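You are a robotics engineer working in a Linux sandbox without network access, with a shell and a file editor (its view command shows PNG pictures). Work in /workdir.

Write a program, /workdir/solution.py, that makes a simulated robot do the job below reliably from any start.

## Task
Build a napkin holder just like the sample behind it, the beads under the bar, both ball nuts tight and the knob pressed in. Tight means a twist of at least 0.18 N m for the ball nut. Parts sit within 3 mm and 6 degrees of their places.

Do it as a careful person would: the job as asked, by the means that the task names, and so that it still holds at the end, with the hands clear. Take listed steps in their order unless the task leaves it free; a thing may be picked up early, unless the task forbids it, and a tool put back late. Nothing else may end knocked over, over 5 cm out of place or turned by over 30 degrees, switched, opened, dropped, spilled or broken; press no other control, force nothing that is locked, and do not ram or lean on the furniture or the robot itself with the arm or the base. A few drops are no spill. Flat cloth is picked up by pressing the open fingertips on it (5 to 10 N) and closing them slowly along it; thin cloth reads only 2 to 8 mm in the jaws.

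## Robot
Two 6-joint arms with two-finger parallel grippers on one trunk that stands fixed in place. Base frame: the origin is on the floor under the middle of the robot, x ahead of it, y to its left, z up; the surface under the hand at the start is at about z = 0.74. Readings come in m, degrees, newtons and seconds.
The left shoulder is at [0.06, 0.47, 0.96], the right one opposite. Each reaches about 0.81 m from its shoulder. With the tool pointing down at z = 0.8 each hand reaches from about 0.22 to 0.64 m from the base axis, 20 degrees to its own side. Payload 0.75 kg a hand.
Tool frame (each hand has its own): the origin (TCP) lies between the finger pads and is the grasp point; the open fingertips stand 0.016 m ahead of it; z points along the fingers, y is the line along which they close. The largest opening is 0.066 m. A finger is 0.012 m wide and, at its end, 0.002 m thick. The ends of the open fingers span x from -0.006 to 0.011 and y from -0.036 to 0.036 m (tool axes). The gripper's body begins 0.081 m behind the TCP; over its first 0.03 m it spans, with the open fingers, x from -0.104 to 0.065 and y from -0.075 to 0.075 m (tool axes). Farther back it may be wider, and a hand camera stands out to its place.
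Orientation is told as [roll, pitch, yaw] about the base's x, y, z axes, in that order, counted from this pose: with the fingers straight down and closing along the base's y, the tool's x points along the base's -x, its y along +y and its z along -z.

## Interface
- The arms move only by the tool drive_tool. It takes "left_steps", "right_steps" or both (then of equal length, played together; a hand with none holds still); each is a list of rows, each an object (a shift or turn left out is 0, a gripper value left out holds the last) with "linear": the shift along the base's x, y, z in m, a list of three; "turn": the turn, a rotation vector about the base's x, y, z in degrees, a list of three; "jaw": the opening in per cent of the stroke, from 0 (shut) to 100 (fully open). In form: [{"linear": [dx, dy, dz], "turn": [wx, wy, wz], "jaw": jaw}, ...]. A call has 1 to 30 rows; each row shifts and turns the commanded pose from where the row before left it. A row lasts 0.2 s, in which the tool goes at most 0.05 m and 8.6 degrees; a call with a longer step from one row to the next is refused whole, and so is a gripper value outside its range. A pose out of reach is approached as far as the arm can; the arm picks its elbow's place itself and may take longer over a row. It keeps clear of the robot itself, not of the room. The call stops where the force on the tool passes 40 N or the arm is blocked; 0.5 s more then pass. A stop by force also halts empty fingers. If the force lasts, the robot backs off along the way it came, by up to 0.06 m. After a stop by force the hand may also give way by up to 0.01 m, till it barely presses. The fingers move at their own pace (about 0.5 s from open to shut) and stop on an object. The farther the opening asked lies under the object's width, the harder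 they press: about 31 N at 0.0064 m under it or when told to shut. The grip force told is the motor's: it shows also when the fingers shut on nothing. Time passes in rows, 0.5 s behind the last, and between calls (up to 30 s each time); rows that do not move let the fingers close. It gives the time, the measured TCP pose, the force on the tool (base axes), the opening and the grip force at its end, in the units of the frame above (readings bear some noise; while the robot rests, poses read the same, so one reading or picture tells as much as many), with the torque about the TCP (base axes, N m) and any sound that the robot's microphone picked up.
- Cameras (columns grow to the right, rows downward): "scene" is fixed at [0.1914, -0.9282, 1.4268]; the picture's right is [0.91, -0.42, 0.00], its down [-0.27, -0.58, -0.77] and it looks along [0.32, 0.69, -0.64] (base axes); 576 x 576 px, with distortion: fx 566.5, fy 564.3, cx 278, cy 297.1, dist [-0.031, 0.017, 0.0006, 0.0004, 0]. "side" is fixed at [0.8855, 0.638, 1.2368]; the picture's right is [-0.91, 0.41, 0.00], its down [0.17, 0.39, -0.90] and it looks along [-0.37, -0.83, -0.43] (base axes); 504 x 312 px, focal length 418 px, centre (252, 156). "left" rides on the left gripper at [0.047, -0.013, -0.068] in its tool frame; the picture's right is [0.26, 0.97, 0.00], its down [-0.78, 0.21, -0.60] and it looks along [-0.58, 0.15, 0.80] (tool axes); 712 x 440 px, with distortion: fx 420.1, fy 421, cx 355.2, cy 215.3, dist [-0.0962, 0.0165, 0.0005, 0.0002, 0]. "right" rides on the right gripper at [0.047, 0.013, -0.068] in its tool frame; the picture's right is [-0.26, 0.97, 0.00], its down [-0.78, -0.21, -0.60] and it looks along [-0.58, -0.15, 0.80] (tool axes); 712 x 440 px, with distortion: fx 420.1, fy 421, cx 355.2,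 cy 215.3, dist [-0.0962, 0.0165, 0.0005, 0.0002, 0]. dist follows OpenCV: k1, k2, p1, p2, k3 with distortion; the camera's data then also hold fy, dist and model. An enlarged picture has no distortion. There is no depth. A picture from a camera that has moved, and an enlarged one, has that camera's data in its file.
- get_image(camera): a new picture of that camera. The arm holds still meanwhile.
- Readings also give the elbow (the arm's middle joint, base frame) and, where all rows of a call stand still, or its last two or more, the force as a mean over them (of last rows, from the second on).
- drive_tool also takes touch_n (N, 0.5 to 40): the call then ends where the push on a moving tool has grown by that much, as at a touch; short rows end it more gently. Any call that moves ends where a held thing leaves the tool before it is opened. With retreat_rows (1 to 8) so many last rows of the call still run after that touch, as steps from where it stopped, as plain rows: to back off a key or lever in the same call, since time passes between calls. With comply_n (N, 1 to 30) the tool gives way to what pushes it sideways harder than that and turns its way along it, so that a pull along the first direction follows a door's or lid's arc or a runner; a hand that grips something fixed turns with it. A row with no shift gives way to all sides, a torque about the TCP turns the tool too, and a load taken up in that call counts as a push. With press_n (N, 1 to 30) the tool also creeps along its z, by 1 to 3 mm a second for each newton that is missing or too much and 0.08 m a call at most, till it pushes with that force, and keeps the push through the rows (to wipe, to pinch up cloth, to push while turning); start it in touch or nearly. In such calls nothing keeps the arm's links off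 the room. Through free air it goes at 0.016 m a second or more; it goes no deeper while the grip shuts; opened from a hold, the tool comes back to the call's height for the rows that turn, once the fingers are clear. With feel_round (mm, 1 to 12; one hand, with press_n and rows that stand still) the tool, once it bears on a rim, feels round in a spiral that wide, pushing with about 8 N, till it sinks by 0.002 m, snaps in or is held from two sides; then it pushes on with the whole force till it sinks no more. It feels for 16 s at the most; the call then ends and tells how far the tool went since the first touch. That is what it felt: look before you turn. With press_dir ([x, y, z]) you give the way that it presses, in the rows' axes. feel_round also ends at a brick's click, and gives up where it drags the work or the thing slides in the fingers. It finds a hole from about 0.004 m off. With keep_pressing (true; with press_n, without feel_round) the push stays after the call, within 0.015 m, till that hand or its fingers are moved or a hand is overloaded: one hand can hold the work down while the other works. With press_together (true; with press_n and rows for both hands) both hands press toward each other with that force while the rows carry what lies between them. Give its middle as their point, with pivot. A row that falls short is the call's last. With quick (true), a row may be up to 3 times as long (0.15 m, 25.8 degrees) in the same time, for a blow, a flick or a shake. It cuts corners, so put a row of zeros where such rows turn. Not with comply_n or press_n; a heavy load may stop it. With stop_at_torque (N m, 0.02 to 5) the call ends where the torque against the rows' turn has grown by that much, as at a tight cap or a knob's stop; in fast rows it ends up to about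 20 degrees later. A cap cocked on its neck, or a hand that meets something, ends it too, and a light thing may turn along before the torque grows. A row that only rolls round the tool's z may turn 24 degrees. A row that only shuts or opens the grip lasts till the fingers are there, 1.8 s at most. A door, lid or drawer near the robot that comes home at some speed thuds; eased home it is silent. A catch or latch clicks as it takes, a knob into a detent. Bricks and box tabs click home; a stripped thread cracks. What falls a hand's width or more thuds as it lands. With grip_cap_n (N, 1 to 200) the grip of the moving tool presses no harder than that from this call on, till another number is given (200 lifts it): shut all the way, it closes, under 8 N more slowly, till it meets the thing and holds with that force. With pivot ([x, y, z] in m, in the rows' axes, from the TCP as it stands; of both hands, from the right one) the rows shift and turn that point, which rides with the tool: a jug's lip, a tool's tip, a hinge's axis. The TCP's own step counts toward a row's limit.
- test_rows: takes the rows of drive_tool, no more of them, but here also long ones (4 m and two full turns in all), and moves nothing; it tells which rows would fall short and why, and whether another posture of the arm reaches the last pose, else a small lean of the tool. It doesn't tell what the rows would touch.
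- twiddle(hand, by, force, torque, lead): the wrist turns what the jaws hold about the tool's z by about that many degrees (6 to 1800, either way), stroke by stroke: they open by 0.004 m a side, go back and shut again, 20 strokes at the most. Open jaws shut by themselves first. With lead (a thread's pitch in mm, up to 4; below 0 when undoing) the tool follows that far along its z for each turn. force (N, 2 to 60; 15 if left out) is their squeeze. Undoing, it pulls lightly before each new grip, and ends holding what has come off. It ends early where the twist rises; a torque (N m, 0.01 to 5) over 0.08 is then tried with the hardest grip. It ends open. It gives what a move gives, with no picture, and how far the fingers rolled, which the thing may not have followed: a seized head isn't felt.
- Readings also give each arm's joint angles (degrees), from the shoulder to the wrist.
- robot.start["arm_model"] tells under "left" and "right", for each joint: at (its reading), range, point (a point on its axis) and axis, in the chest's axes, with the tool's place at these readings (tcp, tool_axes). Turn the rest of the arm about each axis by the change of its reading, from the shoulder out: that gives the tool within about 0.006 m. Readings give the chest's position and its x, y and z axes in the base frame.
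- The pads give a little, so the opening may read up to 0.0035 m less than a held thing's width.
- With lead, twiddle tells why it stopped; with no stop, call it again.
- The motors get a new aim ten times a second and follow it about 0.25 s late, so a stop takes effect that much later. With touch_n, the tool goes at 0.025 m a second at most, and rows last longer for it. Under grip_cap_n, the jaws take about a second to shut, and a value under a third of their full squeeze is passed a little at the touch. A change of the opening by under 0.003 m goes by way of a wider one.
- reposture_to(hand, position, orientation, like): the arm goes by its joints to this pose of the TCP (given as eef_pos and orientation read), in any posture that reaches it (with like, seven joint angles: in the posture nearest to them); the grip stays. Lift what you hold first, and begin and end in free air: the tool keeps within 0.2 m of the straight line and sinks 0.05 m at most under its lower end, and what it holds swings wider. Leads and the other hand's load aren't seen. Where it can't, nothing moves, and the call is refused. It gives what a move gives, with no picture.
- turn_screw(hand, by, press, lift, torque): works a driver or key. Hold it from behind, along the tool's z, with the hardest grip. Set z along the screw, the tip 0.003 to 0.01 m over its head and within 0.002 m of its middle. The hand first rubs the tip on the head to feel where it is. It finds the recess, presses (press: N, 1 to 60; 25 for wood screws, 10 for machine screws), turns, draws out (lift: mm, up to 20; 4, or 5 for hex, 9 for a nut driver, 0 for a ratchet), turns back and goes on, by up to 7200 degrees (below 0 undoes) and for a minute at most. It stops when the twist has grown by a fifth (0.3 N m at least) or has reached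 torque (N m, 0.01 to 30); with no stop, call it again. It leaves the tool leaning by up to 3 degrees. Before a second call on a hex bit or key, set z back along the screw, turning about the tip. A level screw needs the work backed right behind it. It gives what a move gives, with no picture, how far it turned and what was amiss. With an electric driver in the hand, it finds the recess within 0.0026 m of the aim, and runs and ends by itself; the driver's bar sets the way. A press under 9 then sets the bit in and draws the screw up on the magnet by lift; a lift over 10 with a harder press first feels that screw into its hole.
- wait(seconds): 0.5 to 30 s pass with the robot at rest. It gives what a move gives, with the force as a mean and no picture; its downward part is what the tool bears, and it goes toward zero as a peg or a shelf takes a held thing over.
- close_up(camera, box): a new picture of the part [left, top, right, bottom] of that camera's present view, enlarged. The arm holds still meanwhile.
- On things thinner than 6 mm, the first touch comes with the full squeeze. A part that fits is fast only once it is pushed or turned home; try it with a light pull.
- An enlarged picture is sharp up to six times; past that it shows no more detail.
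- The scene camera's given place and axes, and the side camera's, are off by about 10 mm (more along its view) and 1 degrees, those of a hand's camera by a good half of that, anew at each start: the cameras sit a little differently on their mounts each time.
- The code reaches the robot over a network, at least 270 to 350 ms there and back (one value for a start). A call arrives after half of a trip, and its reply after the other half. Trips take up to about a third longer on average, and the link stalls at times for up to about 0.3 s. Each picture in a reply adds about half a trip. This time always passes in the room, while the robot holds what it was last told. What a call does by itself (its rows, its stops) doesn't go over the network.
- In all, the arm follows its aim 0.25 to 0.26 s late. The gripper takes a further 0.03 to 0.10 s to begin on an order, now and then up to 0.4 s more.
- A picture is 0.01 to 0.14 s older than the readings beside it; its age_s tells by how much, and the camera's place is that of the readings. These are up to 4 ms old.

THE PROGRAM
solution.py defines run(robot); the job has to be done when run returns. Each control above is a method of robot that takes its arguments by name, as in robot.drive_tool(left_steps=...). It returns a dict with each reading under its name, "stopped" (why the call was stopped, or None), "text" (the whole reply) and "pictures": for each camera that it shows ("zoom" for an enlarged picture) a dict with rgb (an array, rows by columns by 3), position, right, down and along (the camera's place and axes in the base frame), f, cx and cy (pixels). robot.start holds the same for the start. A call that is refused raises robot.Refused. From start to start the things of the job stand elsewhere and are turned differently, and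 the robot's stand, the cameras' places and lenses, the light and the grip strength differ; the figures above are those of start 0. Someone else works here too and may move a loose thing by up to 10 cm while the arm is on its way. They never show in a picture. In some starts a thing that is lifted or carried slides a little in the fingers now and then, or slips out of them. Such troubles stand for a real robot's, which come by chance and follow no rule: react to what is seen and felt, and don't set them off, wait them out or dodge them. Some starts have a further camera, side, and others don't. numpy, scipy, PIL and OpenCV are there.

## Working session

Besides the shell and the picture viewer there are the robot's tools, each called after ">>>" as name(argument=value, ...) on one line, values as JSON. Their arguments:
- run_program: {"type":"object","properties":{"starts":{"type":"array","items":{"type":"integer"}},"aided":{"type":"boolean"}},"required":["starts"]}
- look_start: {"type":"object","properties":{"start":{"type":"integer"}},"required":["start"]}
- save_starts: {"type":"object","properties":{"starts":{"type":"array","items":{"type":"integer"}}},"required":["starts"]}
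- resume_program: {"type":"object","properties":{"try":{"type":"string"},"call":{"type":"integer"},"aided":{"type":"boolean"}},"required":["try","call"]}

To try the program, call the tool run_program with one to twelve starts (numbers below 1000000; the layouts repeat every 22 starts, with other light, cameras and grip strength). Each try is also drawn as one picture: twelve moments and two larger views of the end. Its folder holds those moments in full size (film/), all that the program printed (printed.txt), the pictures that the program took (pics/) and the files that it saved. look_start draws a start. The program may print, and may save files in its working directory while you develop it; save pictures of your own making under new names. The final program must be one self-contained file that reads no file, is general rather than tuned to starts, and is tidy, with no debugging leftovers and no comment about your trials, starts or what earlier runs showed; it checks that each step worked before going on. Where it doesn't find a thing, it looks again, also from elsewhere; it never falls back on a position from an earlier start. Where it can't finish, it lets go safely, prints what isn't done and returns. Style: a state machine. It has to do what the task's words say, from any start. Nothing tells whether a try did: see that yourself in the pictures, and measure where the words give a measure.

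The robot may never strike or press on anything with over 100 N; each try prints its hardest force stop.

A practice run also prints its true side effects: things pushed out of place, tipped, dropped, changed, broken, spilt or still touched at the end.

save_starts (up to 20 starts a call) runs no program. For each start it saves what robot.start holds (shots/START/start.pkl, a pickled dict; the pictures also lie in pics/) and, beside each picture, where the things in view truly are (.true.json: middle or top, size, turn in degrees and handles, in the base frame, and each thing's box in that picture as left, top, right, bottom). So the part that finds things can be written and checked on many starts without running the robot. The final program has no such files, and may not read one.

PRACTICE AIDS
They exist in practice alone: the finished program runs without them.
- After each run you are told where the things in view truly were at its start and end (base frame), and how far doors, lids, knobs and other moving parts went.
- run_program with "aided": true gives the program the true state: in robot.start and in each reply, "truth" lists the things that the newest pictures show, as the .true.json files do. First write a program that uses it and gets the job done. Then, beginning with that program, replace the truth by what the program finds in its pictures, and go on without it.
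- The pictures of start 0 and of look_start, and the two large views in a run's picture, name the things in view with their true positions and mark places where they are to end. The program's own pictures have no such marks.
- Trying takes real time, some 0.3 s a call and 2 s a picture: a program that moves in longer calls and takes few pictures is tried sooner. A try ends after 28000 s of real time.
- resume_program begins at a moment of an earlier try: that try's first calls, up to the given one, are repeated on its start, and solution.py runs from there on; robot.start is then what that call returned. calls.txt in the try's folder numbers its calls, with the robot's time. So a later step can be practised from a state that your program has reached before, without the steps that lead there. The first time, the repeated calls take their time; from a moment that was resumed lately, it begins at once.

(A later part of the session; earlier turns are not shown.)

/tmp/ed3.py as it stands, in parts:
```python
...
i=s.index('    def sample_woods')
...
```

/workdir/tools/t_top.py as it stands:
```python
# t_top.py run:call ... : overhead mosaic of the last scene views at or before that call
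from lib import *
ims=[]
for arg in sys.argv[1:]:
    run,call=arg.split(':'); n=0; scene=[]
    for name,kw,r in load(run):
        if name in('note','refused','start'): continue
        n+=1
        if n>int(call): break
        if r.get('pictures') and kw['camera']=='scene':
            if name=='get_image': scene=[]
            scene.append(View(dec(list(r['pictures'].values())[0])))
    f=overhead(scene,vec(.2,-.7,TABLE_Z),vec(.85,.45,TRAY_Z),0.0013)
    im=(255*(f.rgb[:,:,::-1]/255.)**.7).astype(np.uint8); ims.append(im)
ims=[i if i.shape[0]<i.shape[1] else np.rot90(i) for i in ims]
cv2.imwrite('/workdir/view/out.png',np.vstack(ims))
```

>>> run_program(starts=[4400,4401,4402,4404,4406,4408,4409,4410,4411,4412,4413,4417])

```text
start 4400: the program ran to its end; ended at 2171 s after 979 calls; force stops 0; side effects: none; picture: runs/029_start4400/film.png
truly, at the start (base frame, m): holder base middle [0.503, -0.184, 0.796], turned 0.0 degrees; teal bead middle [0.406, 0.175, 0.762], turned -89.0 degrees; teal bead middle [0.407, 0.119, 0.762], turned -89.0 degrees; teal weight bar middle [0.623, -0.475, 0.762], turned -13.0 degrees; name plate middle [0.623, 0.095, 0.774], turned -89.0 degrees; dark spindle middle [0.551, 0.178, 0.786], turned -89.0 degrees; dark spindle middle [0.554, 0.01, 0.786], turned -89.0 degrees; dark spindle middle [0.482, 0.12, 0.786], turned -89.0 degrees; dark spindle middle [0.483, 0.064, 0.786], turned -89.0 degrees; pale spindle middle [0.552, 0.122, 0.786], turned -89.0 degrees; pale spindle middle [0.553, 0.066, 0.786], turned -89.0 degrees; pale spindle middle [0.481, 0.176, 0.786], turned -89.0 degrees; pale spindle middle [0.484, 0.008, 0.786], turned -89.0 degrees; top rail middle [0.32, -0.289, 0.746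], turned 76.0 degrees; top rail middle [0.451, -0.606, 0.76], turned -104.0 degrees; brass collar middle [0.392, -0.061, 0.744], turned 93.0 degrees
truly, at the end (base frame, m): holder base middle [0.465, -0.197, 0.796], turned -3.0 degrees; teal bead middle [0.386, -0.193, 0.766], turned -90.0 degrees; teal bead middle [0.545, -0.202, 0.766], turned -75.0 degrees; teal weight bar middle [0.465, -0.198, 0.778], turned -3.0 degrees; name plate middle [0.461, -0.267, 0.782], turned 177.0 degrees; dark spindle middle [0.389, -0.132, 0.79], turned -60.0 degrees; dark spindle middle [0.382, -0.334, 0.747], turned -112.0 degrees; dark spindle middle [0.548, -0.142, 0.79], turned -168.0 degrees; dark spindle middle [0.541, -0.261, 0.79], turned -17.0 degrees; pale spindle middle [0.543, -0.233, 0.79], turned -73.0 degrees; pale spindle middle [0.387, -0.161, 0.79], turned -157.0 degrees; pale spindle middle [0.547, -0.171, 0.79], turned 72.0 degrees; pale spindle middle [0.38, -0.219, 0.791], turned 132.0 degrees; top rail middle [0.41, -0.24, 0.766], turned 1.0 degrees; top rail middle [0.545, -0.202, 0.826], turned 86.0 degrees; brass collar middle [0.392, -0.061, 0.744], turned 93.0 degrees
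the bar cannot be put there as it is held
the pale spindle slipped out of the fingers
stopped in row 1 (left hand): the held thing left the tool; the commanded pose is now the measured one
the pale spindle is not in its place
a pale spindle is not where it was
the name plate slipped out of the fingers
stopped in row 2 (right hand): the held thing left the tool; the commanded pose is now the measured one
the rail does not go over the spindles
the rail slipped out of the fingers
the fingers did not close on the rail
a rail is not where it was
a rail is nowhere to be seen
a rail is not where it was
Not done: rail, collar, collar, ball nut, ball nut, knob

start 4401: the program ran to its end; ended at 1373 s after 692 calls; force stops 0; side effects: none; picture: runs/029_start4401/film.png
truly, at the start (base frame, m): holder base middle [0.372, -0.15, 0.796], turned -72.0 degrees; teal bead middle [0.295, 0.243, 0.762], turned -144.0 degrees; teal bead middle [0.278, 0.209, 0.762], turned -94.0 degrees; teal weight bar middle [0.515, -0.44, 0.762], turned -94.0 degrees; name plate middle [0.49, 0.167, 0.774], turned -94.0 degrees; dark spindle middle [0.426, 0.255, 0.786], turned -94.0 degrees; dark spindle middle [0.415, 0.088, 0.786], turned -94.0 degrees; dark spindle middle [0.353, 0.204, 0.786], turned -94.0 degrees; dark spindle middle [0.349, 0.148, 0.786], turned -94.0 degrees; pale spindle middle [0.422, 0.199, 0.786], turned -94.0 degrees; pale spindle middle [0.419, 0.143, 0.786], turned -94.0 degrees; pale spindle middle [0.356, 0.26, 0.786], turned -94.0 degrees; pale spindle middle [0.345, 0.092, 0.786], turned -94.0 degrees; top rail middle [0.6, -0.4, 0.746], turned -89.0 degrees; top rail middle [0.379, -0.448, 0.762], turned 81.0 degrees; brass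 collar middle [0.475, 0.28, 0.76], turned -176.0 degrees
truly, at the end (base frame, m): holder base middle [0.366, -0.145, 0.796], turned -74.0 degrees; teal bead middle [0.344, -0.069, 0.766], turned 86.0 degrees; teal bead middle [0.389, -0.222, 0.766], turned -170.0 degrees; teal weight bar middle [0.366, -0.146, 0.778], turned -74.0 degrees; name plate middle [0.299, -0.165, 0.778], turned -74.0 degrees; dark spindle middle [0.286, -0.085, 0.79], turned -89.0 degrees; dark spindle middle [0.331, -0.239, 0.79], turned -35.0 degrees; dark spindle middle [0.401, -0.052, 0.79], turned -75.0 degrees; dark spindle middle [0.446, -0.205, 0.79], turned -47.0 degrees; pale spindle middle [0.314, -0.077, 0.79], turned -89.0 degrees; pale spindle middle [0.418, -0.213, 0.79], turned 1.0 degrees; pale spindle middle [0.373, -0.06, 0.79], turned -60.0 degrees; pale spindle middle [0.358, -0.231, 0.79], turned -156.0 degrees; top rail middle [0.388, -0.223, 0.826], turned -164.0 degrees; top rail middle [0.344, -0.069, 0.826], turned 16.0 degrees; brass collar middle [0.388, -0.223, 0.836], turned 81.0 degrees

start 4402: the program ran to its end; ended at 2117 s after 1001 calls; force stops 0; side effects: none; picture: runs/029_start4402/film.png
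truly, at the start (base frame, m): holder base middle [0.468, -0.145, 0.796], turned 71.0 degrees; teal bead middle [0.371, 0.196, 0.762], turned -86.0 degrees; teal bead middle [0.392, 0.13, 0.762], turned -69.0 degrees; teal weight bar middle [0.635, -0.401, 0.762], turned 29.0 degrees; name plate middle [0.591, 0.126, 0.774], turned -86.0 degrees; dark spindle middle [0.515, 0.206, 0.786], turned -86.0 degrees; dark spindle middle [0.526, 0.038, 0.786], turned -86.0 degrees; dark spindle middle [0.449, 0.145, 0.786], turned -86.0 degrees; dark spindle middle [0.453, 0.089, 0.786], turned -86.0 degrees; pale spindle middle [0.519, 0.15, 0.786], turned -86.0 degrees; pale spindle middle [0.522, 0.094, 0.786], turned -86.0 degrees; pale spindle middle [0.446, 0.201, 0.786], turned -86.0 degrees; pale spindle middle [0.456, 0.033, 0.786], turned -86.0 degrees; top rail middle [0.375, -0.605, 0.746], turned -163.0 degrees; top rail middle [0.457, -0.404, 0.762], turned -89.0 degrees; brass collar middle [0.607, 0.008, 0.76], turned 141.0 degrees
truly, at the end (base frame, m): holder base middle [0.438, -0.15, 0.796], turned 78.0 degrees; teal bead middle [0.421, -0.229, 0.766], turned -96.0 degrees; teal bead middle [0.455, -0.073, 0.766], turned -129.0 degrees; teal weight bar middle [0.437, -0.151, 0.778], turned -102.0 degrees; name plate middle [0.507, -0.165, 0.778], turned -103.0 degrees; dark spindle middle [0.397, -0.059, 0.79], turned -71.0 degrees; dark spindle middle [0.362, -0.216, 0.79], turned -177.0 degrees; dark spindle middle [0.514, -0.085, 0.79], turned -148.0 degrees; dark spindle middle [0.48, -0.241, 0.79], turned 6.0 degrees; pale spindle middle [0.391, -0.222, 0.79], turned -147.0 degrees; pale spindle middle [0.425, -0.066, 0.79], turned -87.0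 degrees; pale spindle middle [0.486, -0.079, 0.79], turned -177.0 degrees; pale spindle middle [0.451, -0.235, 0.79], turned -149.0 degrees; top rail middle [0.421, -0.229, 0.826], turned 168.0 degrees; top rail middle [0.456, -0.073, 0.826], turned 168.0 degrees; brass collar middle [0.421, -0.229, 0.836], turned 68.0 degrees
a rail is not where it was

start 4404: the program ran to its end; ended at 1463 s after 741 calls; force stops 0; side effects: none; picture: runs/029_start4404/film.png
truly, at the start (base frame, m): holder base middle [0.402, -0.208, 0.796], turned -70.0 degrees; teal bead middle [0.341, 0.209, 0.762], turned 22.0 degrees; teal bead middle [0.34, 0.133, 0.762], turned -90.0 degrees; teal weight bar middle [0.572, -0.477, 0.762], turned -92.0 degrees; name plate middle [0.555, 0.105, 0.774], turned -90.0 degrees; dark spindle middle [0.485, 0.189, 0.786], turned -90.0 degrees; dark spindle middle [0.485, 0.021, 0.786], turned -90.0 degrees; dark spindle middle [0.415, 0.133, 0.786], turned -90.0 degrees; dark spindle middle [0.415, 0.077, 0.786], turned -90.0 degrees; pale spindle middle [0.485, 0.133, 0.786], turned -90.0 degrees; pale spindle middle [0.485, 0.077, 0.786], turned -90.0 degrees; pale spindle middle [0.415, 0.189, 0.786], turned -90.0 degrees; pale spindle middle [0.415, 0.021, 0.786], turned -90.0 degrees; top rail middle [0.465, -0.423, 0.762], turned 120.0 degrees; top rail middle [0.349, -0.636, 0.746], turned -31.0 degrees; brass collar middle [0.255, 0.191, 0.748], turned 43.0 degrees
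truly, at the end (base frame, m): holder base middle [0.398, -0.21, 0.796], turned -71.0 degrees; teal bead middle [0.372, -0.134, 0.766], turned -74.0 degrees; teal bead middle [0.423, -0.286, 0.766], turned -24.0 degrees; teal weight bar middle [0.397, -0.21, 0.778], turned -71.0 degrees; name plate middle [0.331, -0.233, 0.778], turned -71.0 degrees; dark spindle middle [0.315, -0.154, 0.79], turned -163.0 degrees; dark spindle middle [0.367, -0.306, 0.79], turned -26.0 degrees; dark spindle middle [0.429, -0.115, 0.79], turned 153.0 degrees; dark spindle middle [0.481, -0.267, 0.79], turned 3.0 degrees; pale spindle middle [0.343, -0.145, 0.79], turned 169.0 degrees; pale spindle middle [0.453, -0.276, 0.79], turned 2.0 degrees; pale spindle middle [0.402, -0.125, 0.79], turned -42.0 degrees; pale spindle middle [0.395, -0.296, 0.79], turned -114.0 degrees; top rail middle [0.424, -0.287, 0.826], turned -161.0 degrees; top rail middle [0.372, -0.134, 0.826], turned 19.0 degrees; brass collar middle [0.424, -0.287, 0.836], turned -96.0 degrees
a bead is not where it was

start 4406: the program ran to its end; ended at 1834 s after 945 calls; force stops 0; side effects: none; picture: runs/029_start4406/film.png
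truly, at the start (base frame, m): holder base middle [0.406, -0.067, 0.796], turned 84.0 degrees; teal bead middle [0.288, 0.305, 0.762], turned -123.0 degrees; teal bead middle [0.306, 0.263, 0.762], turned -90.0 degrees; teal weight bar middle [0.476, -0.314, 0.762], turned -89.0 degrees; name plate middle [0.521, 0.234, 0.774], turned -90.0 degrees; dark spindle middle [0.451, 0.318, 0.786], turned -90.0 degrees; dark spindle middle [0.451, 0.15, 0.786], turned -90.0 degrees; dark spindle middle [0.381, 0.263, 0.786], turned -90.0 degrees; dark spindle middle [0.381, 0.207, 0.786], turned -90.0 degrees; pale spindle middle [0.451, 0.262, 0.786], turned -90.0 degrees; pale spindle middle [0.451, 0.206, 0.786], turned -90.0 degrees; pale spindle middle [0.381, 0.319, 0.786], turned -90.0 degrees; pale spindle middle [0.381, 0.151, 0.786], turned -90.0 degrees; top rail middle [0.561, -0.343, 0.755], turned -55.0 degrees; top rail middle [0.349, -0.385, 0.762], turned 74.0 degrees; brass collar middle [0.29, -0.006, 0.744], turned -122.0 degrees
truly, at the end (base frame, m): holder base middle [0.303, -0.064, 0.796], turned 42.0 degrees; teal weight bar middle [0.303, -0.064, 0.778], turned -138.0 degrees; name plate middle [0.35, -0.115, 0.778], turned -138.0 degrees; dark spindle middle [0.204, -0.072, 0.79], turned -33.0 degrees; dark spindle middle [0.283, -0.161, 0.79], turned -105.0 degrees; dark spindle middle [0.403, -0.055, 0.79], turned -123.0 degrees; dark spindle middle [0.323, 0.034, 0.79], turned 163.0 degrees; pale spindle middle [0.264, -0.14, 0.79], turned 174.0 degrees; pale spindle middle [0.342, 0.013, 0.79], turned -108.0 degrees; pale spindle middle [0.384, -0.034, 0.79], turned -96.0 degrees; pale spindle middle [0.223, -0.094, 0.79], turned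 -5.0 degrees; top rail middle [0.244, -0.116, 0.826], turned -48.0 degrees; top rail middle [0.363, -0.01, 0.826], turned -48.0 degrees; brass collar middle [0.363, -0.01, 0.836], turned 176.0 degrees; brass collar middle [0.244, -0.117, 0.836], turned 176.0 degrees; brass knob middle [0.303, -0.064, 0.792], turned -63.0 degrees
the rail slipped out of the fingers
stopped in row 1 (right hand): the held thing left the tool; the commanded pose is now the measured one
the ball nut is not in its place

start 4408: the program ran to its end; ended at 2472 s after 1280 calls; force stops 0; side effects: none; picture: runs/029_start4408/film.png
truly, at the start (base frame, m): holder base middle [0.554, 0.019, 0.796], turned -89.0 degrees; teal bead middle [0.429, 0.346, 0.762], turned -86.0 degrees; teal bead middle [0.439, 0.275, 0.762], turned 15.0 degrees; teal weight bar middle [0.637, -0.253, 0.762], turned -78.0 degrees; name plate middle [0.65, 0.277, 0.774], turned -86.0 degrees; dark spindle middle [0.574, 0.356, 0.786], turned -86.0 degrees; dark spindle middle [0.586, 0.189, 0.786], turned -86.0 degrees; dark spindle middle [0.508, 0.295, 0.786], turned -86.0 degrees; dark spindle middle [0.512, 0.239, 0.786], turned -86.0 degrees; pale spindle middle [0.578, 0.3, 0.786], turned -86.0 degrees; pale spindle middle [0.582, 0.244, 0.786], turned -86.0 degrees; pale spindle middle [0.504, 0.351, 0.786], turned -86.0 degrees; pale spindle middle [0.516, 0.184, 0.786], turned -86.0 degrees; top rail middle [0.711, -0.242, 0.746], turned 88.0 degrees; top rail middle [0.54, -0.275, 0.762], turned 7.0 degrees; brass collar middle [0.699, 0.371, 0.744], turned 21.0 degrees
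truly, at the end (base frame, m): holder base middle [0.463, -0.026, 0.796], turned -70.0 degrees; teal bead middle [0.489, -0.102, 0.766], turned -76.0 degrees; teal bead middle [0.436, 0.049, 0.766], turned 35.0 degrees; teal weight bar middle [0.462, -0.027, 0.778], turned -71.0 degrees; name plate middle [0.397, -0.05, 0.778], turned -70.0 degrees; dark spindle middle [0.433, -0.122, 0.79], turned -45.0 degrees; dark spindle middle [0.493, 0.069, 0.79], turned -37.0 degrees; dark spindle middle [0.379, 0.029, 0.79], turned -57.0 degrees; dark spindle middle [0.546, -0.081, 0.79], turned -41.0 degrees; pale spindle middle [0.407, 0.039, 0.79], turned -56.0 degrees; pale spindle middle [0.465, 0.059, 0.79], turned -56.0 degrees; pale spindle middle [0.46, -0.112, 0.79], turned -115.0 degrees; pale spindle middle [0.518, -0.091, 0.79], turned -85.0 degrees; top rail middle [0.489, -0.102, 0.826], turned 20.0 degrees; top rail middle [0.436, 0.049, 0.826], turned 19.0 degrees; brass collar middle [0.489, -0.102, 0.836], turned 13.0 degrees
a collar is not where it was
Not done: ball nut, knob

start 4409: the program ran to its end; ended at 1599 s after 788 calls; force stops 0; side effects: none; picture: runs/029_start4409/film.png
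truly, at the start (base frame, m): holder base middle [0.545, -0.062, 0.796], turned 175.0 degrees; teal bead middle [0.37, 0.256, 0.762], turned -92.0 degrees; teal bead middle [0.368, 0.2, 0.762], turned -92.0 degrees; teal weight bar middle [0.618, -0.401, 0.762], turned 100.0 degrees; name plate middle [0.581, 0.163, 0.774], turned -92.0 degrees; dark spindle middle [0.515, 0.25, 0.786], turned -92.0 degrees; dark spindle middle [0.508, 0.082, 0.786], turned -92.0 degrees; dark spindle middle [0.443, 0.197, 0.786], turned -92.0 degrees; dark spindle middle [0.44, 0.141, 0.786], turned -92.0 degrees; pale spindle middle [0.513, 0.194, 0.786], turned -92.0 degrees; pale spindle middle [0.51, 0.138, 0.786], turned -92.0 degrees; pale spindle middle [0.445, 0.253, 0.786], turned -92.0 degrees; pale spindle middle [0.438, 0.085, 0.786], turned -92.0 degrees; top rail middle [0.538, -0.513, 0.762], turned 109.0 degrees; top rail middle [0.541, -0.25, 0.758], turned -87.0 degrees; brass collar middle [0.331, 0.002, 0.744], turned 162.0 degrees
truly, at the end (base frame, m): holder base middle [0.449, -0.102, 0.796], turned 134.0 degrees; teal bead middle [0.394, -0.044, 0.766], turned 178.0 degrees; teal bead middle [0.504, -0.16, 0.766], turned -91.0 degrees; teal weight bar middle [0.449, -0.102, 0.778], turned -46.0 degrees; name plate middle [0.5, -0.054, 0.778], turned -46.0 degrees; dark spindle middle [0.35, -0.086, 0.79], turned -121.0 degrees; dark spindle middle [0.461, -0.201, 0.79], turned -31.0 degrees; dark spindle middle [0.548, -0.119, 0.79], turned -77.0 degrees; dark spindle middle [0.438, -0.003, 0.79], turned -152.0 degrees; pale spindle middle [0.417, -0.023, 0.79], turned -151.0 degrees; pale spindle middle [0.527, -0.139, 0.79], turned 179.0 degrees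; pale spindle middle [0.371, -0.066, 0.79], turned -76.0 degrees; pale spindle middle [0.482, -0.182, 0.79], turned -108.0 degrees; top rail middle [0.394, -0.045, 0.826], turned -137.0 degrees; top rail middle [0.504, -0.161, 0.826], turned -136.0 degrees; brass collar middle [0.394, -0.045, 0.836], turned -140.0 degrees

start 4410: the program ran to its end; ended at 1343 s after 683 calls; force stops 0; side effects: none; picture: runs/029_start4410/film.png
truly, at the start (base frame, m): holder base middle [0.401, -0.228, 0.796], turned -163.0 degrees; teal bead middle [0.331, 0.127, 0.762], turned 76.0 degrees; teal bead middle [0.321, 0.066, 0.762], turned -89.0 degrees; teal weight bar middle [0.652, -0.523, 0.759], turned 29.0 degrees; name plate middle [0.536, 0.041, 0.774], turned -89.0 degrees; dark spindle middle [0.465, 0.124, 0.786], turned -89.0 degrees; dark spindle middle [0.467, -0.044, 0.786], turned -89.0 degrees; dark spindle middle [0.396, 0.067, 0.786], turned -89.0 degrees; dark spindle middle [0.396, 0.011, 0.786], turned -89.0 degrees; pale spindle middle [0.466, 0.068, 0.786], turned -89.0 degrees; pale spindle middle [0.466, 0.012, 0.786], turned -89.0 degrees; pale spindle middle [0.395, 0.123, 0.786], turned -89.0 degrees; pale spindle middle [0.397, -0.045, 0.786], turned -89.0 degrees; top rail middle [0.524, -0.527, 0.762], turned -96.0 degrees; top rail middle [0.469, -0.479, 0.762], turned 70.0 degrees; brass collar middle [0.265, 0.118, 0.744], turned -97.0 degrees
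truly, at the end (base frame, m): holder base middle [0.394, -0.229, 0.796], turned -166.0 degrees; teal bead middle [0.317, -0.248, 0.766], turned -14.0 degrees; teal bead middle [0.471, -0.209, 0.766], turned 167.0 degrees; teal weight bar middle [0.394, -0.23, 0.778], turned -166.0 degrees; name plate middle [0.377, -0.161, 0.778], turned -166.0 degrees; dark spindle middle [0.457, -0.151, 0.79], turned 163.0 degrees; dark spindle middle [0.486, -0.267, 0.79], turned -30.0 degrees; dark spindle middle [0.302, -0.191, 0.79], turned 147.0 degrees; dark spindle middle [0.331, -0.307, 0.79], turned 179.0 degrees; pale spindle middle [0.479, -0.239, 0.79], turned 149.0 degrees; pale spindle middle [0.309, -0.219, 0.79], turned -166.0 degrees; pale spindle middle [0.464, -0.179, 0.79], turned 150.0 degrees; pale spindle middle [0.324, -0.279, 0.79], turned -29.0 degrees; top rail middle [0.316, -0.248, 0.826], turned 104.0 degrees; top rail middle [0.471, -0.209, 0.826], turned 105.0 degrees; brass collar middle [0.316, -0.249, 0.836], turned 169.0 degrees

start 4411: the program ran to its end; ended at 1865 s after 911 calls; force stops 0; side effects: none; picture: runs/029_start4411/film.png
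truly, at the start (base frame, m): holder base middle [0.541, -0.062, 0.796], turned -173.0 degrees; teal bead middle [0.368, 0.289, 0.762], turned -89.0 degrees; teal bead middle [0.38, 0.243, 0.762], turned -40.0 degrees; teal weight bar middle [0.641, -0.41, 0.761], turned 160.0 degrees; name plate middle [0.585, 0.208, 0.774], turned -89.0 degrees; dark spindle middle [0.513, 0.291, 0.786], turned -89.0 degrees; dark spindle middle [0.516, 0.123, 0.786], turned -89.0 degrees; dark spindle middle [0.444, 0.234, 0.786], turned -89.0 degrees; dark spindle middle [0.445, 0.178, 0.786], turned -89.0 degrees; pale spindle middle [0.514, 0.235, 0.786], turned -89.0 degrees; pale spindle middle [0.515, 0.179, 0.786], turned -89.0 degrees; pale spindle middle [0.443, 0.29, 0.786], turned -89.0 degrees; pale spindle middle [0.446, 0.122, 0.786], turned -89.0 degrees; top rail middle [0.531, -0.335, 0.762], turned 81.0 degrees; top rail middle [0.37, -0.031, 0.746], turned 74.0 degrees; brass collar middle [0.357, 0.115, 0.76], turned 86.0 degrees
truly, at the end (base frame, m): holder base middle [0.406, -0.129, 0.796], turned 160.0 degrees; teal bead middle [0.331, -0.103, 0.766], turned 139.0 degrees; teal bead middle [0.481, -0.156, 0.766], turned -134.0 degrees; teal weight bar middle [0.405, -0.129, 0.778], turned -19.0 degrees; name plate middle [0.429, -0.063, 0.778], turned -20.0 degrees; dark spindle middle [0.461, -0.212, 0.79], turned -141.0 degrees; dark spindle middle [0.35, -0.046, 0.79], turned -95.0 degrees; dark spindle middle [0.501, -0.1, 0.79], turned 90.0 degrees; dark spindle middle [0.31, -0.159, 0.79], turned -154.0 degrees; pale spindle middle [0.32, -0.131, 0.79], turned 176.0 degrees; pale spindle middle [0.341, -0.073, 0.79], turned -125.0 degrees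; pale spindle middle [0.492, -0.127, 0.79], turned 149.0 degrees; pale spindle middle [0.471, -0.185, 0.79], turned -83.0 degrees; top rail middle [0.33, -0.102, 0.826], turned 71.0 degrees; top rail middle [0.481, -0.156, 0.826], turned 71.0 degrees; brass collar middle [0.33, -0.102, 0.836], turned -174.0 degrees

start 4412: the program ran to its end; ended at 1412 s after 704 calls; force stops 0; side effects: none; picture: runs/029_start4412/film.png
truly, at the start (base frame, m): holder base middle [0.459, -0.047, 0.796], turned 80.0 degrees; teal bead middle [0.471, 0.294, 0.762], turned -92.0 degrees; teal bead middle [0.469, 0.238, 0.762], turned -92.0 degrees; teal weight bar middle [0.709, -0.338, 0.76], turned -9.0 degrees; name plate middle [0.683, 0.203, 0.774], turned -92.0 degrees; dark spindle middle [0.615, 0.289, 0.786], turned -92.0 degrees; dark spindle middle [0.61, 0.121, 0.786], turned -92.0 degrees; dark spindle middle [0.544, 0.235, 0.786], turned -92.0 degrees; dark spindle middle [0.542, 0.179, 0.786], turned -92.0 degrees; pale spindle middle [0.614, 0.233, 0.786], turned -92.0 degrees; pale spindle middle [0.612, 0.177, 0.786], turned -92.0 degrees; pale spindle middle [0.545, 0.291, 0.786], turned -92.0 degrees; pale spindle middle [0.54, 0.123, 0.786], turned -92.0 degrees; top rail middle [0.562, -0.468, 0.761], turned 91.0 degrees; top rail middle [0.498, -0.395, 0.762], turned 79.0 degrees; brass collar middle [0.599, 0.358, 0.744], turned -73.0 degrees
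truly, at the end (base frame, m): holder base middle [0.431, -0.114, 0.796], turned 97.0 degrees; teal bead middle [0.422, -0.034, 0.766], turned -71.0 degrees; teal bead middle [0.441, -0.192, 0.766], turned -71.0 degrees; teal weight bar middle [0.431, -0.114, 0.778], turned 97.0 degrees; name plate middle [0.5, -0.106, 0.778], turned 97.0 degrees; dark spindle middle [0.381, -0.201, 0.79], turned -128.0 degrees; dark spindle middle [0.5, -0.186, 0.79], turned -23.0 degrees; dark spindle middle [0.481, -0.027, 0.79], turned -98.0 degrees; dark spindle middle [0.361, -0.041, 0.79], turned -68.0 degrees; pale spindle middle [0.41, -0.197, 0.79], turned -158.0 degrees; pale spindle middle [0.452, -0.031, 0.79], turned -143.0 degrees; pale spindle middle [0.391, -0.038, 0.79], turned -113.0 degrees; pale spindle middle [0.471, -0.189, 0.79], turned -54.0 degrees; top rail middle [0.421, -0.035, 0.826], turned -173.0 degrees; top rail middle [0.44, -0.193, 0.826], turned 8.0 degrees; brass collar middle [0.421, -0.034, 0.836], turned -113.0 degrees
Not done: collar, ball nut, ball nut, knob

start 4413: the program ran to its end; ended at 2000 s after 1003 calls; force stops 0; side effects: none; picture: runs/029_start4413/film.png
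truly, at the start (base frame, m): holder base middle [0.556, -0.032, 0.796], turned -174.0 degrees; teal bead middle [0.414, 0.318, 0.762], turned 101.0 degrees; teal bead middle [0.405, 0.247, 0.762], turned -95.0 degrees; teal weight bar middle [0.639, -0.322, 0.762], turned -32.0 degrees; name plate middle [0.617, 0.201, 0.774], turned -95.0 degrees; dark spindle middle [0.554, 0.291, 0.786], turned -95.0 degrees; dark spindle middle [0.54, 0.123, 0.786], turned -95.0 degrees; dark spindle middle [0.48, 0.241, 0.786], turned -95.0 degrees; dark spindle middle [0.475, 0.185, 0.786], turned -95.0 degrees; pale spindle middle [0.549, 0.235, 0.786], turned -95.0 degrees; pale spindle middle [0.545, 0.179, 0.786], turned -95.0 degrees; pale spindle middle [0.484, 0.296, 0.786], turned -95.0 degrees; pale spindle middle [0.47, 0.129, 0.786], turned -95.0 degrees; top rail middle [0.473, -0.241, 0.762], turned 91.0 degrees; top rail middle [0.432, -0.462, 0.762], turned -7.0 degrees; brass collar middle [0.325, 0.123, 0.744], turned 19.0 degrees
truly, at the end (base frame, m): holder base middle [0.418, -0.113, 0.796], turned 163.0 degrees; teal bead middle [0.494, -0.137, 0.766], turned 38.0 degrees; teal bead middle [0.342, -0.09, 0.766], turned 173.0 degrees; teal weight bar middle [0.418, -0.113, 0.778], turned -17.0 degrees; name plate middle [0.44, -0.046, 0.778], turned -18.0 degrees; dark spindle middle [0.36, -0.033, 0.79], turned -92.0 degrees; dark spindle middle [0.324, -0.147, 0.79], turned -152.0 degrees; dark spindle middle [0.512, -0.08, 0.79], turned 131.0 degrees; dark spindle middle [0.476, -0.194, 0.79], turned 147.0 degrees; pale spindle middle [0.503, -0.108, 0.79], turned -49.0 degrees; pale spindle middle [0.332, -0.119, 0.79], turned 164.0 degrees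; pale spindle middle [0.485, -0.167, 0.79], turned -3.0 degrees; pale spindle middle [0.351, -0.06, 0.79], turned -152.0 degrees; top rail middle [0.342, -0.09, 0.826], turned 72.0 degrees; top rail middle [0.494, -0.138, 0.826], turned 73.0 degrees; brass collar middle [0.341, -0.089, 0.836], turned -43.0 degrees

start 4417: the program ran to its end; ended at 1751 s after 897 calls; force stops 0; side effects: none; picture: runs/029_start4417/film.png
truly, at the start (base frame, m): holder base middle [0.47, -0.078, 0.796], turned 8.0 degrees; teal bead middle [0.324, 0.223, 0.762], turned 121.0 degrees; teal bead middle [0.338, 0.182, 0.762], turned -87.0 degrees; teal weight bar middle [0.57, -0.409, 0.762], turned 101.0 degrees; name plate middle [0.554, 0.164, 0.774], turned -87.0 degrees; dark spindle middle [0.48, 0.245, 0.786], turned -87.0 degrees; dark spindle middle [0.488, 0.077, 0.786], turned -87.0 degrees; dark spindle middle [0.413, 0.185, 0.786], turned -87.0 degrees; dark spindle middle [0.416, 0.13, 0.786], turned -87.0 degrees; pale spindle middle [0.483, 0.189, 0.786], turned -87.0 degrees; pale spindle middle [0.485, 0.133, 0.786], turned -87.0 degrees; pale spindle middle [0.41, 0.241, 0.786], turned -87.0 degrees; pale spindle middle [0.418, 0.074, 0.786], turned -87.0 degrees; top rail middle [0.332, -0.222, 0.746], turned 163.0 degrees; top rail middle [0.427, -0.376, 0.762], turned 168.0 degrees; brass collar middle [0.278, 0.055, 0.744], turned -157.0 degrees
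truly, at the end (base frame, m): holder base middle [0.412, -0.11, 0.796], turned -12.0 degrees; teal bead middle [0.489, -0.127, 0.766], turned 149.0 degrees; teal bead middle [0.334, -0.093, 0.766], turned -176.0 degrees; teal weight bar middle [0.411, -0.11, 0.778], turned 168.0 degrees; name plate middle [0.397, -0.178, 0.778], turned -12.0 degrees; dark spindle middle [0.346, -0.034, 0.79], turned -117.0 degrees; dark spindle middle [0.477, -0.185, 0.79], turned -53.0 degrees; dark spindle middle [0.503, -0.068, 0.79], turned 152.0 degrees; dark spindle middle [0.321, -0.151, 0.79], turned -178.0 degrees; pale spindle middle [0.34, -0.062, 0.79], turned -117.0 degrees; pale spindle middle [0.327, -0.123, 0.79], turned -178.0 degrees; pale spindle middle [0.497, -0.096, 0.79], turned 123.0 degrees; pale spindle middle [0.483, -0.157, 0.79], turned -88.0 degrees; top rail middle [0.333, -0.093, 0.826], turned -103.0 degrees; top rail middle [0.49, -0.127, 0.826], turned -102.0 degrees; brass collar middle [0.49, -0.127, 0.836], turned -96.0 degrees
a collar is not where it was
a collar is not where it was
a collar is not where it was
a collar is not where it was
```

```bash
cd /workdir; ls runs/029_start4401/film | head -20; python3 -c "
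import cv2
im=cv2.imread('runs/029_start4401/film.png'); print(im.shape)"; for s in 4400 4401 4402 4404 4406 4408 4409 4410 4411 4412 4413 4417; do echo "== $s"; grep "WRENCH\|CHECK knob\|CHECK ball\|CASTS" runs/029_start$s/out.txt | cut -c1-60,200-260 | tr '\n' ';' | cut -c1-420; echo; done
```

```text
00_0s.png
01_47s.png
02_83s.png
03_135s.png
04_223s.png
05_315s.png
06_482s.png
07_630s.png
08_778s.png
09_959s.png
10_1132s.png
11_1373s.png
(1000, 1280, 3)
== 4400
[20] CASTS ('scene', 2, array([ 0.01, -0.04])) ('left', 3, a;

== 4401
[20] CASTS ('scene', 2, array([-0.01, -0.02])) ('left', 3, a;[583] WRENCH 6 0.205 idle 0.069 grip 33.1 [0.14 0.13 0.14 0.;[588] CHECK ball nut 0.2;[664] WRENCH 6 0.206 idle 0.068 grip 32.5 [0.11 0.14 0.1  0.;[669] CHECK ball nut 1.0;[691] CHECK knob -0.5;

== 4402
[20] CASTS ('scene', 2, array([-0.01, -0.  ])) ('left', 3, a;[878] WRENCH 6 0.176 idle 0.054 grip 32.7 [0.11 0.11 0.11 0.;[890] WRENCH 6 0.209 idle 0.054 grip 33.1 [0.17 0.13 0.19 0.;[895] CHECK ball nut 0.5;[969] WRENCH 6 0.219 idle 0.049 grip 32.6 [0.1  0.21 0.19 0.;[974] CHECK ball nut 1.2;[1000] CHECK knob -1.0;

== 4404
[20] CASTS ('scene', 2, array([0.02, 0.02])) ('left', 4, arr;[609] WRENCH 6 0.175 idle 0.063 grip 32.7 [0.09 0.11 0.13 0.;[619] WRENCH 6 0.210 idle 0.063 grip 33.2 [0.14 0.23 0.26] [;[627] CHECK ball nut -0.4;[714] WRENCH 6 0.199 idle 0.069 grip 32.7 [ 0.06  0.04 -0.06;[719] CHECK ball nut 1.4;[740] CHECK knob -1.1;

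== 4406
[20] CASTS ('scene', 2, array([-0.04, -0.08])) ('left', 3, a;[760] WRENCH 6 0.188 idle 0.066 grip 32.7 [0.09 0.03 0.1  0.;[804] CASTS ('scene', 2, array([-0.04, -0.08])) ('left', 10,;[822] CHECK ball nut 0.9;[904] WRENCH 6 0.171 idle 0.079 grip 33.6 [0.1  0.12 0.14 0.;[915] WRENCH 6 0.254 idle 0.079 grip 33.3 [-0.07  0.18  0.25;[920] CHECK ball nut 1.3;[944] CHECK knob -0.4;

== 4408
[20] CASTS ('scene', 2, array([0.07, 0.07])) ('left', 2, arr;[918] WRENCH 6 0.172 idle 0.054 grip 30.9 [ 0.11  0.16  0.16;[941] WRENCH 6 0.224 idle 0.054 grip 31.0 [0.13 0.04 0.26 0.;[946] CHECK ball nut 0.2;

== 4409
[20] CASTS ('scene', 2, array([ 0.01, -0.01])) ('left', 2, a;[647] WRENCH 6 0.199 idle 0.073 grip 33.0 [0.05 0.1  0.1  0.;[652] CHECK ball nut 0.9;[727] WRENCH 6 0.197 idle 0.072 grip 33.3 [0.13 0.13 0.2  0.;[732] CHECK ball nut 1.5;[764] CHECK knob -0.2;[777] CHECK knob 1.5;[787] CHECK knob 1.5;

== 4410
[20] CASTS ('scene', 2, array([-0.02,  0.03])) ('left', 4, a;[585] WRENCH 6 0.186 idle 0.057 grip 32.1 [0.1  0.11 0.1  0.;[590] CHECK ball nut 0.0;[655] WRENCH 6 0.202 idle 0.057 grip 32.2 [0.11 0.1  0.13 0.;[660] CHECK ball nut 0.8;[682] CHECK knob 0.4;

== 4411
[20] CASTS ('scene', 2, array([-0.03, -0.01])) ('left', 2, a;[747] WRENCH 6 0.209 idle 0.064 grip 31.0 [0.14 0.16 0.18 0.;[752] CHECK ball nut 0.3;[849] WRENCH 6 0.176 idle 0.072 grip 30.4 [0.15 0.12 0.16 0.;[864] WRENCH 6 0.217 idle 0.072 grip 30.9 [0.25 0.25] [ 0.4 ;[869] CHECK ball nut -0.2;[889] CHECK knob 0.9;[900] CHECK knob 1.3;[910] CHECK knob 0.6;

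== 4412
[20] CASTS ('scene', 2, array([-0.01, -0.03])) ('left', 4, a;

== 4413
[20] CASTS ('scene', 2, array([0.02, 0.01])) ('left', 3, arr;[853] WRENCH 6 0.194 idle 0.064 grip 27.4 [0.1  0.02 0.02 0.;[858] CHECK ball nut -0.1;[944] WRENCH 6 0.207 idle 0.071 grip 27.2 [ 0.06  0.03  0.02;[949] CHECK ball nut 1.5;[977] CHECK knob 0.9;[991] CHECK knob 1.7;[994] CHECK knob 2.2;[1002] CHECK knob 0.9;

== 4417
[20] CASTS ('scene', 2, array([0.03, 0.04])) ('left', 2, arr;[786] WRENCH 6 0.194 idle 0.054 grip 31.8 [ 0.11  0.09  0.09;[791] CHECK ball nut 0.7;[864] WRENCH 6 0.218 idle 0.065 grip 31.9 [0.23 0.27] [-1.4 ;[869] CHECK ball nut 0.6;[896] CHECK knob -1.2;
```

```bash
cd /workdir; for s in 4400 4401 4402 4404 4406 4408 4409 4410 4411 4412 4413 4417; do echo "== $s: $(grep -c OFFSET runs/029_start$s/out.txt) second: $(grep -n 'second\|OFFSET\|\] in ' runs/029_start$s/out.txt | awk '/second/{printf "s"} /OFFSET/{printf " O"} /\] in /{printf "."}' | tr -s '.')"; done; grep "NO ROUTE\|LOOSEN\|DRAG\|PULLS\|TROUBLE\|\] base" runs/029_start4408/out.txt | cut -c1-130 | tail -30;  grep "NO ROUTE\|LOOSEN\|DRAG\|PULLS\|TROUBLE\|\] base" runs/029_start4412/out.txt | cut -c1-130 | tail -30
```

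```text
== 4400: 1 second: . Osssssssss.ssssssssss
== 4401: 0 second: .ss.ss.
== 4402: 1 second: . Ossssssssss.ss.
== 4404: 1 second: . Ossss.ssssssssss.
== 4406: 1 second: . Oss.sssss.
== 4408: 1 second: . Oss.ss.
== 4409: 0 second: .ss.ss.
== 4410: 1 second: . Osssssss.sss.
== 4411: 0 second: .ss.ssss.
== 4412: 1 second: . Oss.ss.
== 4413: 0 second: .ss.ss.
== 4417: 0 second: .ss.ss.
[1000] LOOSEN ball nut [ 0.48 -0.37  0.77] [0. 0. 1.] 0.029
[1020] NO ROUTE ball nut
[1020] LOOSEN ball nut [ 0.48 -0.37  0.77] [ 0. -0.  1.] 0.029
[1042] NO ROUTE ball nut
[1042] LOOSEN ball nut [ 0.48 -0.37  0.77] [ 0. -0.  1.] 0.029
[1062] NO ROUTE ball nut
[1062] LOOSEN ball nut [ 0.49 -0.37  0.77] [-0.  0.  1.] 0.029
[1080] NO ROUTE ball nut
[1080] LOOSEN ball nut [ 0.48 -0.37  0.77] [0. 0. 1.] 0.029
[1098] NO ROUTE ball nut
[1098] LOOSEN ball nut [ 0.48 -0.37  0.77] [0. 0. 1.] 0.029
[1117] NO ROUTE ball nut
[1117] LOOSEN ball nut [ 0.48 -0.38  0.77] [0. 0. 1.] 0.029
[1136] NO ROUTE ball nut
[1136] LOOSEN ball nut [ 0.48 -0.37  0.77] [-0. -0.  1.] 0.029
[1156] NO ROUTE ball nut
[1156] LOOSEN ball nut [ 0.49 -0.38  0.77] [-0.  0.  1.] 0.029
[1171] NO ROUTE ball nut
[1171] LOOSEN ball nut [ 0.49 -0.37  0.77] [0. 0. 1.] 0.029
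[1190] NO ROUTE ball nut
[1190] LOOSEN ball nut [ 0.49 -0.37  0.77] [0. 0. 1.] 0.029
[1208] NO ROUTE ball nut
[1208] LOOSEN ball nut [ 0.49 -0.37  0.77] [0. 0. 1.] 0.029
[1223] NO ROUTE ball nut
[1223] LOOSEN ball nut [ 0.49 -0.37  0.77] [0. 0. 1.] 0.029
[1241] NO ROUTE ball nut
[1241] LOOSEN ball nut [ 0.49 -0.38  0.77] [0. 0. 1.] 0.029
[1260] NO ROUTE ball nut
[1260] LOOSEN ball nut [ 0.48 -0.38  0.77] [ 0. -0.  1.] 0.029
[1279] NO ROUTE ball nut
[53] PULLS [0, 0, 1, 1] [ -0.76 -20.13   0.     0.     0.    10.95]
[65] base [11.4  15.29  0.    0.    0.   -3.68]
[65] PULLS [1, 1, 1] [-11.39 -14.84   0.     0.     0.     4.45]
[74] base [1.68 2.13 0.   0.   0.   1.57]
[74] PULLS [0, 0, 0, 0, 0, 0] [-0.55 -3.31  0.    0.    0.   -0.48]
[84] base [ 2.09 15.58  0.    0.    0.    3.34]
[84] PULLS [1, 1, 0] [ -1.46 -14.75   0.     0.     0.    -3.42]
[94] base [ 2.12 16.75  0.    0.    0.    2.25]
[94] PULLS [0, 0, 0, 0, 0] [ -2.44 -17.33   0.     0.     0.    -1.76]
[104] base [ 2.06  3.65  0.    0.    0.   -2.04]
[104] PULLS [0, 0, 0, 0] [-3.99 -6.9   0.    0.    0.   -1.3 ]
[114] base [-0.77  4.82  0.    0.    0.   -1.27]
[114] PULLS [0, 1, 1] [ 0.68 -5.06  0.    0.    0.    3.39]
[124] base [ 4.64 15.4   0.    0.    0.   -0.29]
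[124] PULLS [1] [ -1.56 -14.74   0.     0.     0.     0.75]
[133] base [-1.16  5.98  0.    0.    0.    1.89]
[133] LOOSEN collar [ 0.57 -0.03  0.74] [-0.  0.  1.] None
[133] LOOSEN collar [ 0.57 -0.03  0.74] [-0.  0.  1.] None
[133] LOOSEN collar [ 0.57 -0.03  0.74] [-0.  0.  1.] None
[703] NO ROUTE collar
[703] LOOSEN collar [ 0.57 -0.03  0.74] [-0.  0.  1.] None
[703] NO ROUTE collar
[703] LOOSEN collar [ 0.57 -0.03  0.74] [-0.  0.  1.] None
[703] NO ROUTE collar
[703] LOOSEN collar [ 0.57 -0.03  0.74] [-0.  0.  1.] None
[703] NO ROUTE collar
[703] LOOSEN collar [ 0.57 -0.03  0.74] [-0.  0.  1.] None
[703] NO ROUTE collar
[703] LOOSEN collar [ 0.57 -0.03  0.74] [-0.  0.  1.] None
[703] NO ROUTE collar
```

```bash
cd /workdir; grep "PULLS\|\] base\|LOOSEN\|DRAG\|TROUBLE" runs/029_start4408/out.txt | cut -c1-110 | head -44; grep "PULLS\|\] base\|LOOSEN\|DRAG\|TROUBLE" runs/029_start4412/out.txt | cut -c1-110 | head -8; cd tools; python3 t_top.py 029_start4412:40; python3 - <<'EOF'
import cv2,glob,numpy as np
a=cv2.imread('/workdir/view/out.png')
ims=[cv2.imread(sorted(glob.glob('/workdir/runs/029_start%d/film/*'%s))[-1]) for s in (4412,4408)]
print([i.shape for i in ims],a.shape)
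b=np.hstack([cv2.resize(i,(a.shape[1]//2,int(i.shape[0]*a.shape[1]/2/i.shape[1]))) for i in ims])
cv2.imwrite('/workdir/view/out.png',np.vstack([a,b]))
EOF
```

```text
[70] PULLS [1, 1, 0, 0, 0, 0, 0, 0, 0, 0, 0, 0] [-99.36 -52.95   0.     0.     0.    23.3 ]
[85] PULLS [1, 1, 1, 0, 0, 0, 0, 0, 0, 0, 0, 0, 0] [-104.37  -50.62    0.      0.      0.     18.18]
[98] base [ 80.39  42.26   0.     0.     0.   -31.82]
[98] PULLS [0, 0, 0, 0, 0, 0, 0, 0, 0, 0] [-79.17 -42.51   0.     0.     0.    32.87]
[109] base [ 46.86  42.1    0.     0.     0.   -11.05]
[109] PULLS [0, 0, 0, 0, 0, 1] [-45.31 -38.66   0.     0.     0.    12.73]
[119] base [18.05  4.36  0.    0.    0.    5.07]
[119] PULLS [1, 1, 1, 1] [-21.17  -5.26   0.     0.     0.    -8.18]
[131] base [ 7.05 -3.8   0.    0.    0.   -2.07]
[131] PULLS [0, 0] [-6.68 -0.69  0.    0.    0.    2.58]
[142] base [ 3.41  4.41  0.    0.    0.   -0.81]
[142] LOOSEN rail [ 0.71 -0.24  0.75] [0. 0. 1.] None
[142] DRAG right 0.9/30.2 [  18.75 -106.36    0.  ]
[145] LOOSEN knob [0.69 0.36 0.76] [ 0.  0. -1.] None
[145] DRAG left 0.3/23.7 [ 9.38 53.18  0.  ]
[148] LOOSEN rail [ 0.7  -0.24  0.75] [-0. -0.  1.] None
[148] DRAG right 0.8/30.7 [  18.75 -106.36    0.  ]
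[159] LOOSEN knob [0.67 0.36 0.76] [ 0. -0. -1.] None
[162] LOOSEN rail [ 0.72 -0.35  0.75] [-0.  0.  1.] None
[162] DRAG right 0.8/14.7 [-18.   -31.18   0.  ]
[176] LOOSEN rail [ 0.7  -0.39  0.75] [-0. -0.  1.] None
[176] DRAG right 0.5/14.1 [-3.13 17.73  0.  ]
[185] LOOSEN knob [0.67 0.37 0.76] [ 0. -0. -1.] None
[185] DRAG left 0.5/24.0 [41.37 34.71  0.  ]
[188] LOOSEN knob [0.68 0.37 0.75] [ 0.    0.98 -0.22] None
[753] TROUBLE a collar is not where it was
[946] PULLS [0, 0] [-5.23  8.26  0.    0.    0.    1.02]
[958] base [ 3.68 -0.05  0.    0.    0.   -0.05]
[958] PULLS [0, 0, 0] [-2.55 -2.9   0.    0.    0.    1.08]
[969] base [ 4.15  2.91  0.    0.    0.   -1.17]
[969] PULLS [0, 0] [-3.71  0.47  0.    0.    0.    1.13]
[979] base [3.18 0.95 0.   0.   0.   1.83]
[979] LOOSEN ball nut [ 0.41 -0.25  0.77] [-0. -0.  1.] 0.03
[1000] LOOSEN ball nut [ 0.48 -0.37  0.77] [0. 0. 1.] 0.029
[1020] LOOSEN ball nut [ 0.48 -0.37  0.77] [ 0. -0.  1.] 0.029
[1042] LOOSEN ball nut [ 0.48 -0.37  0.77] [ 0. -0.  1.] 0.029
[1062] LOOSEN ball nut [ 0.49 -0.37  0.77] [-0.  0.  1.] 0.029
[1080] LOOSEN ball nut [ 0.48 -0.37  0.77] [0. 0. 1.] 0.029
[1098] LOOSEN ball nut [ 0.48 -0.37  0.77] [0. 0. 1.] 0.029
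[1117] LOOSEN ball nut [ 0.48 -0.38  0.77] [0. 0. 1.] 0.029
[1136] LOOSEN ball nut [ 0.48 -0.37  0.77] [-0. -0.  1.] 0.029
[1156] LOOSEN ball nut [ 0.49 -0.38  0.77] [-0.  0.  1.] 0.029
[1171] LOOSEN ball nut [ 0.49 -0.37  0.77] [0. 0. 1.] 0.029
[1190] LOOSEN ball nut [ 0.49 -0.37  0.77] [0. 0. 1.] 0.029
[43] PULLS [1, 1, 1, 1, 1, 1] [-29.51 -67.88   0.     0.     0.     7.98]
[53] base [ 4.54  8.17  0.    0.    0.   -8.2 ]
[53] PULLS [0, 0, 1, 1] [ -0.76 -20.13   0.     0.     0.    10.95]
[65] base [11.4  15.29  0.    0.    0.   -3.68]
[65] PULLS [1, 1, 1] [-11.39 -14.84   0.     0.     0.     4.45]
[74] base [1.68 2.13 0.   0.   0.   1.57]
[74] PULLS [0, 0, 0, 0, 0, 0] [-0.55 -3.31  0.    0.    0.   -0.48]
[84] base [ 2.09 15.58  0.    0.    0.    3.34]
[(400, 640, 3), (400, 640, 3)] (504, 888, 3)
```

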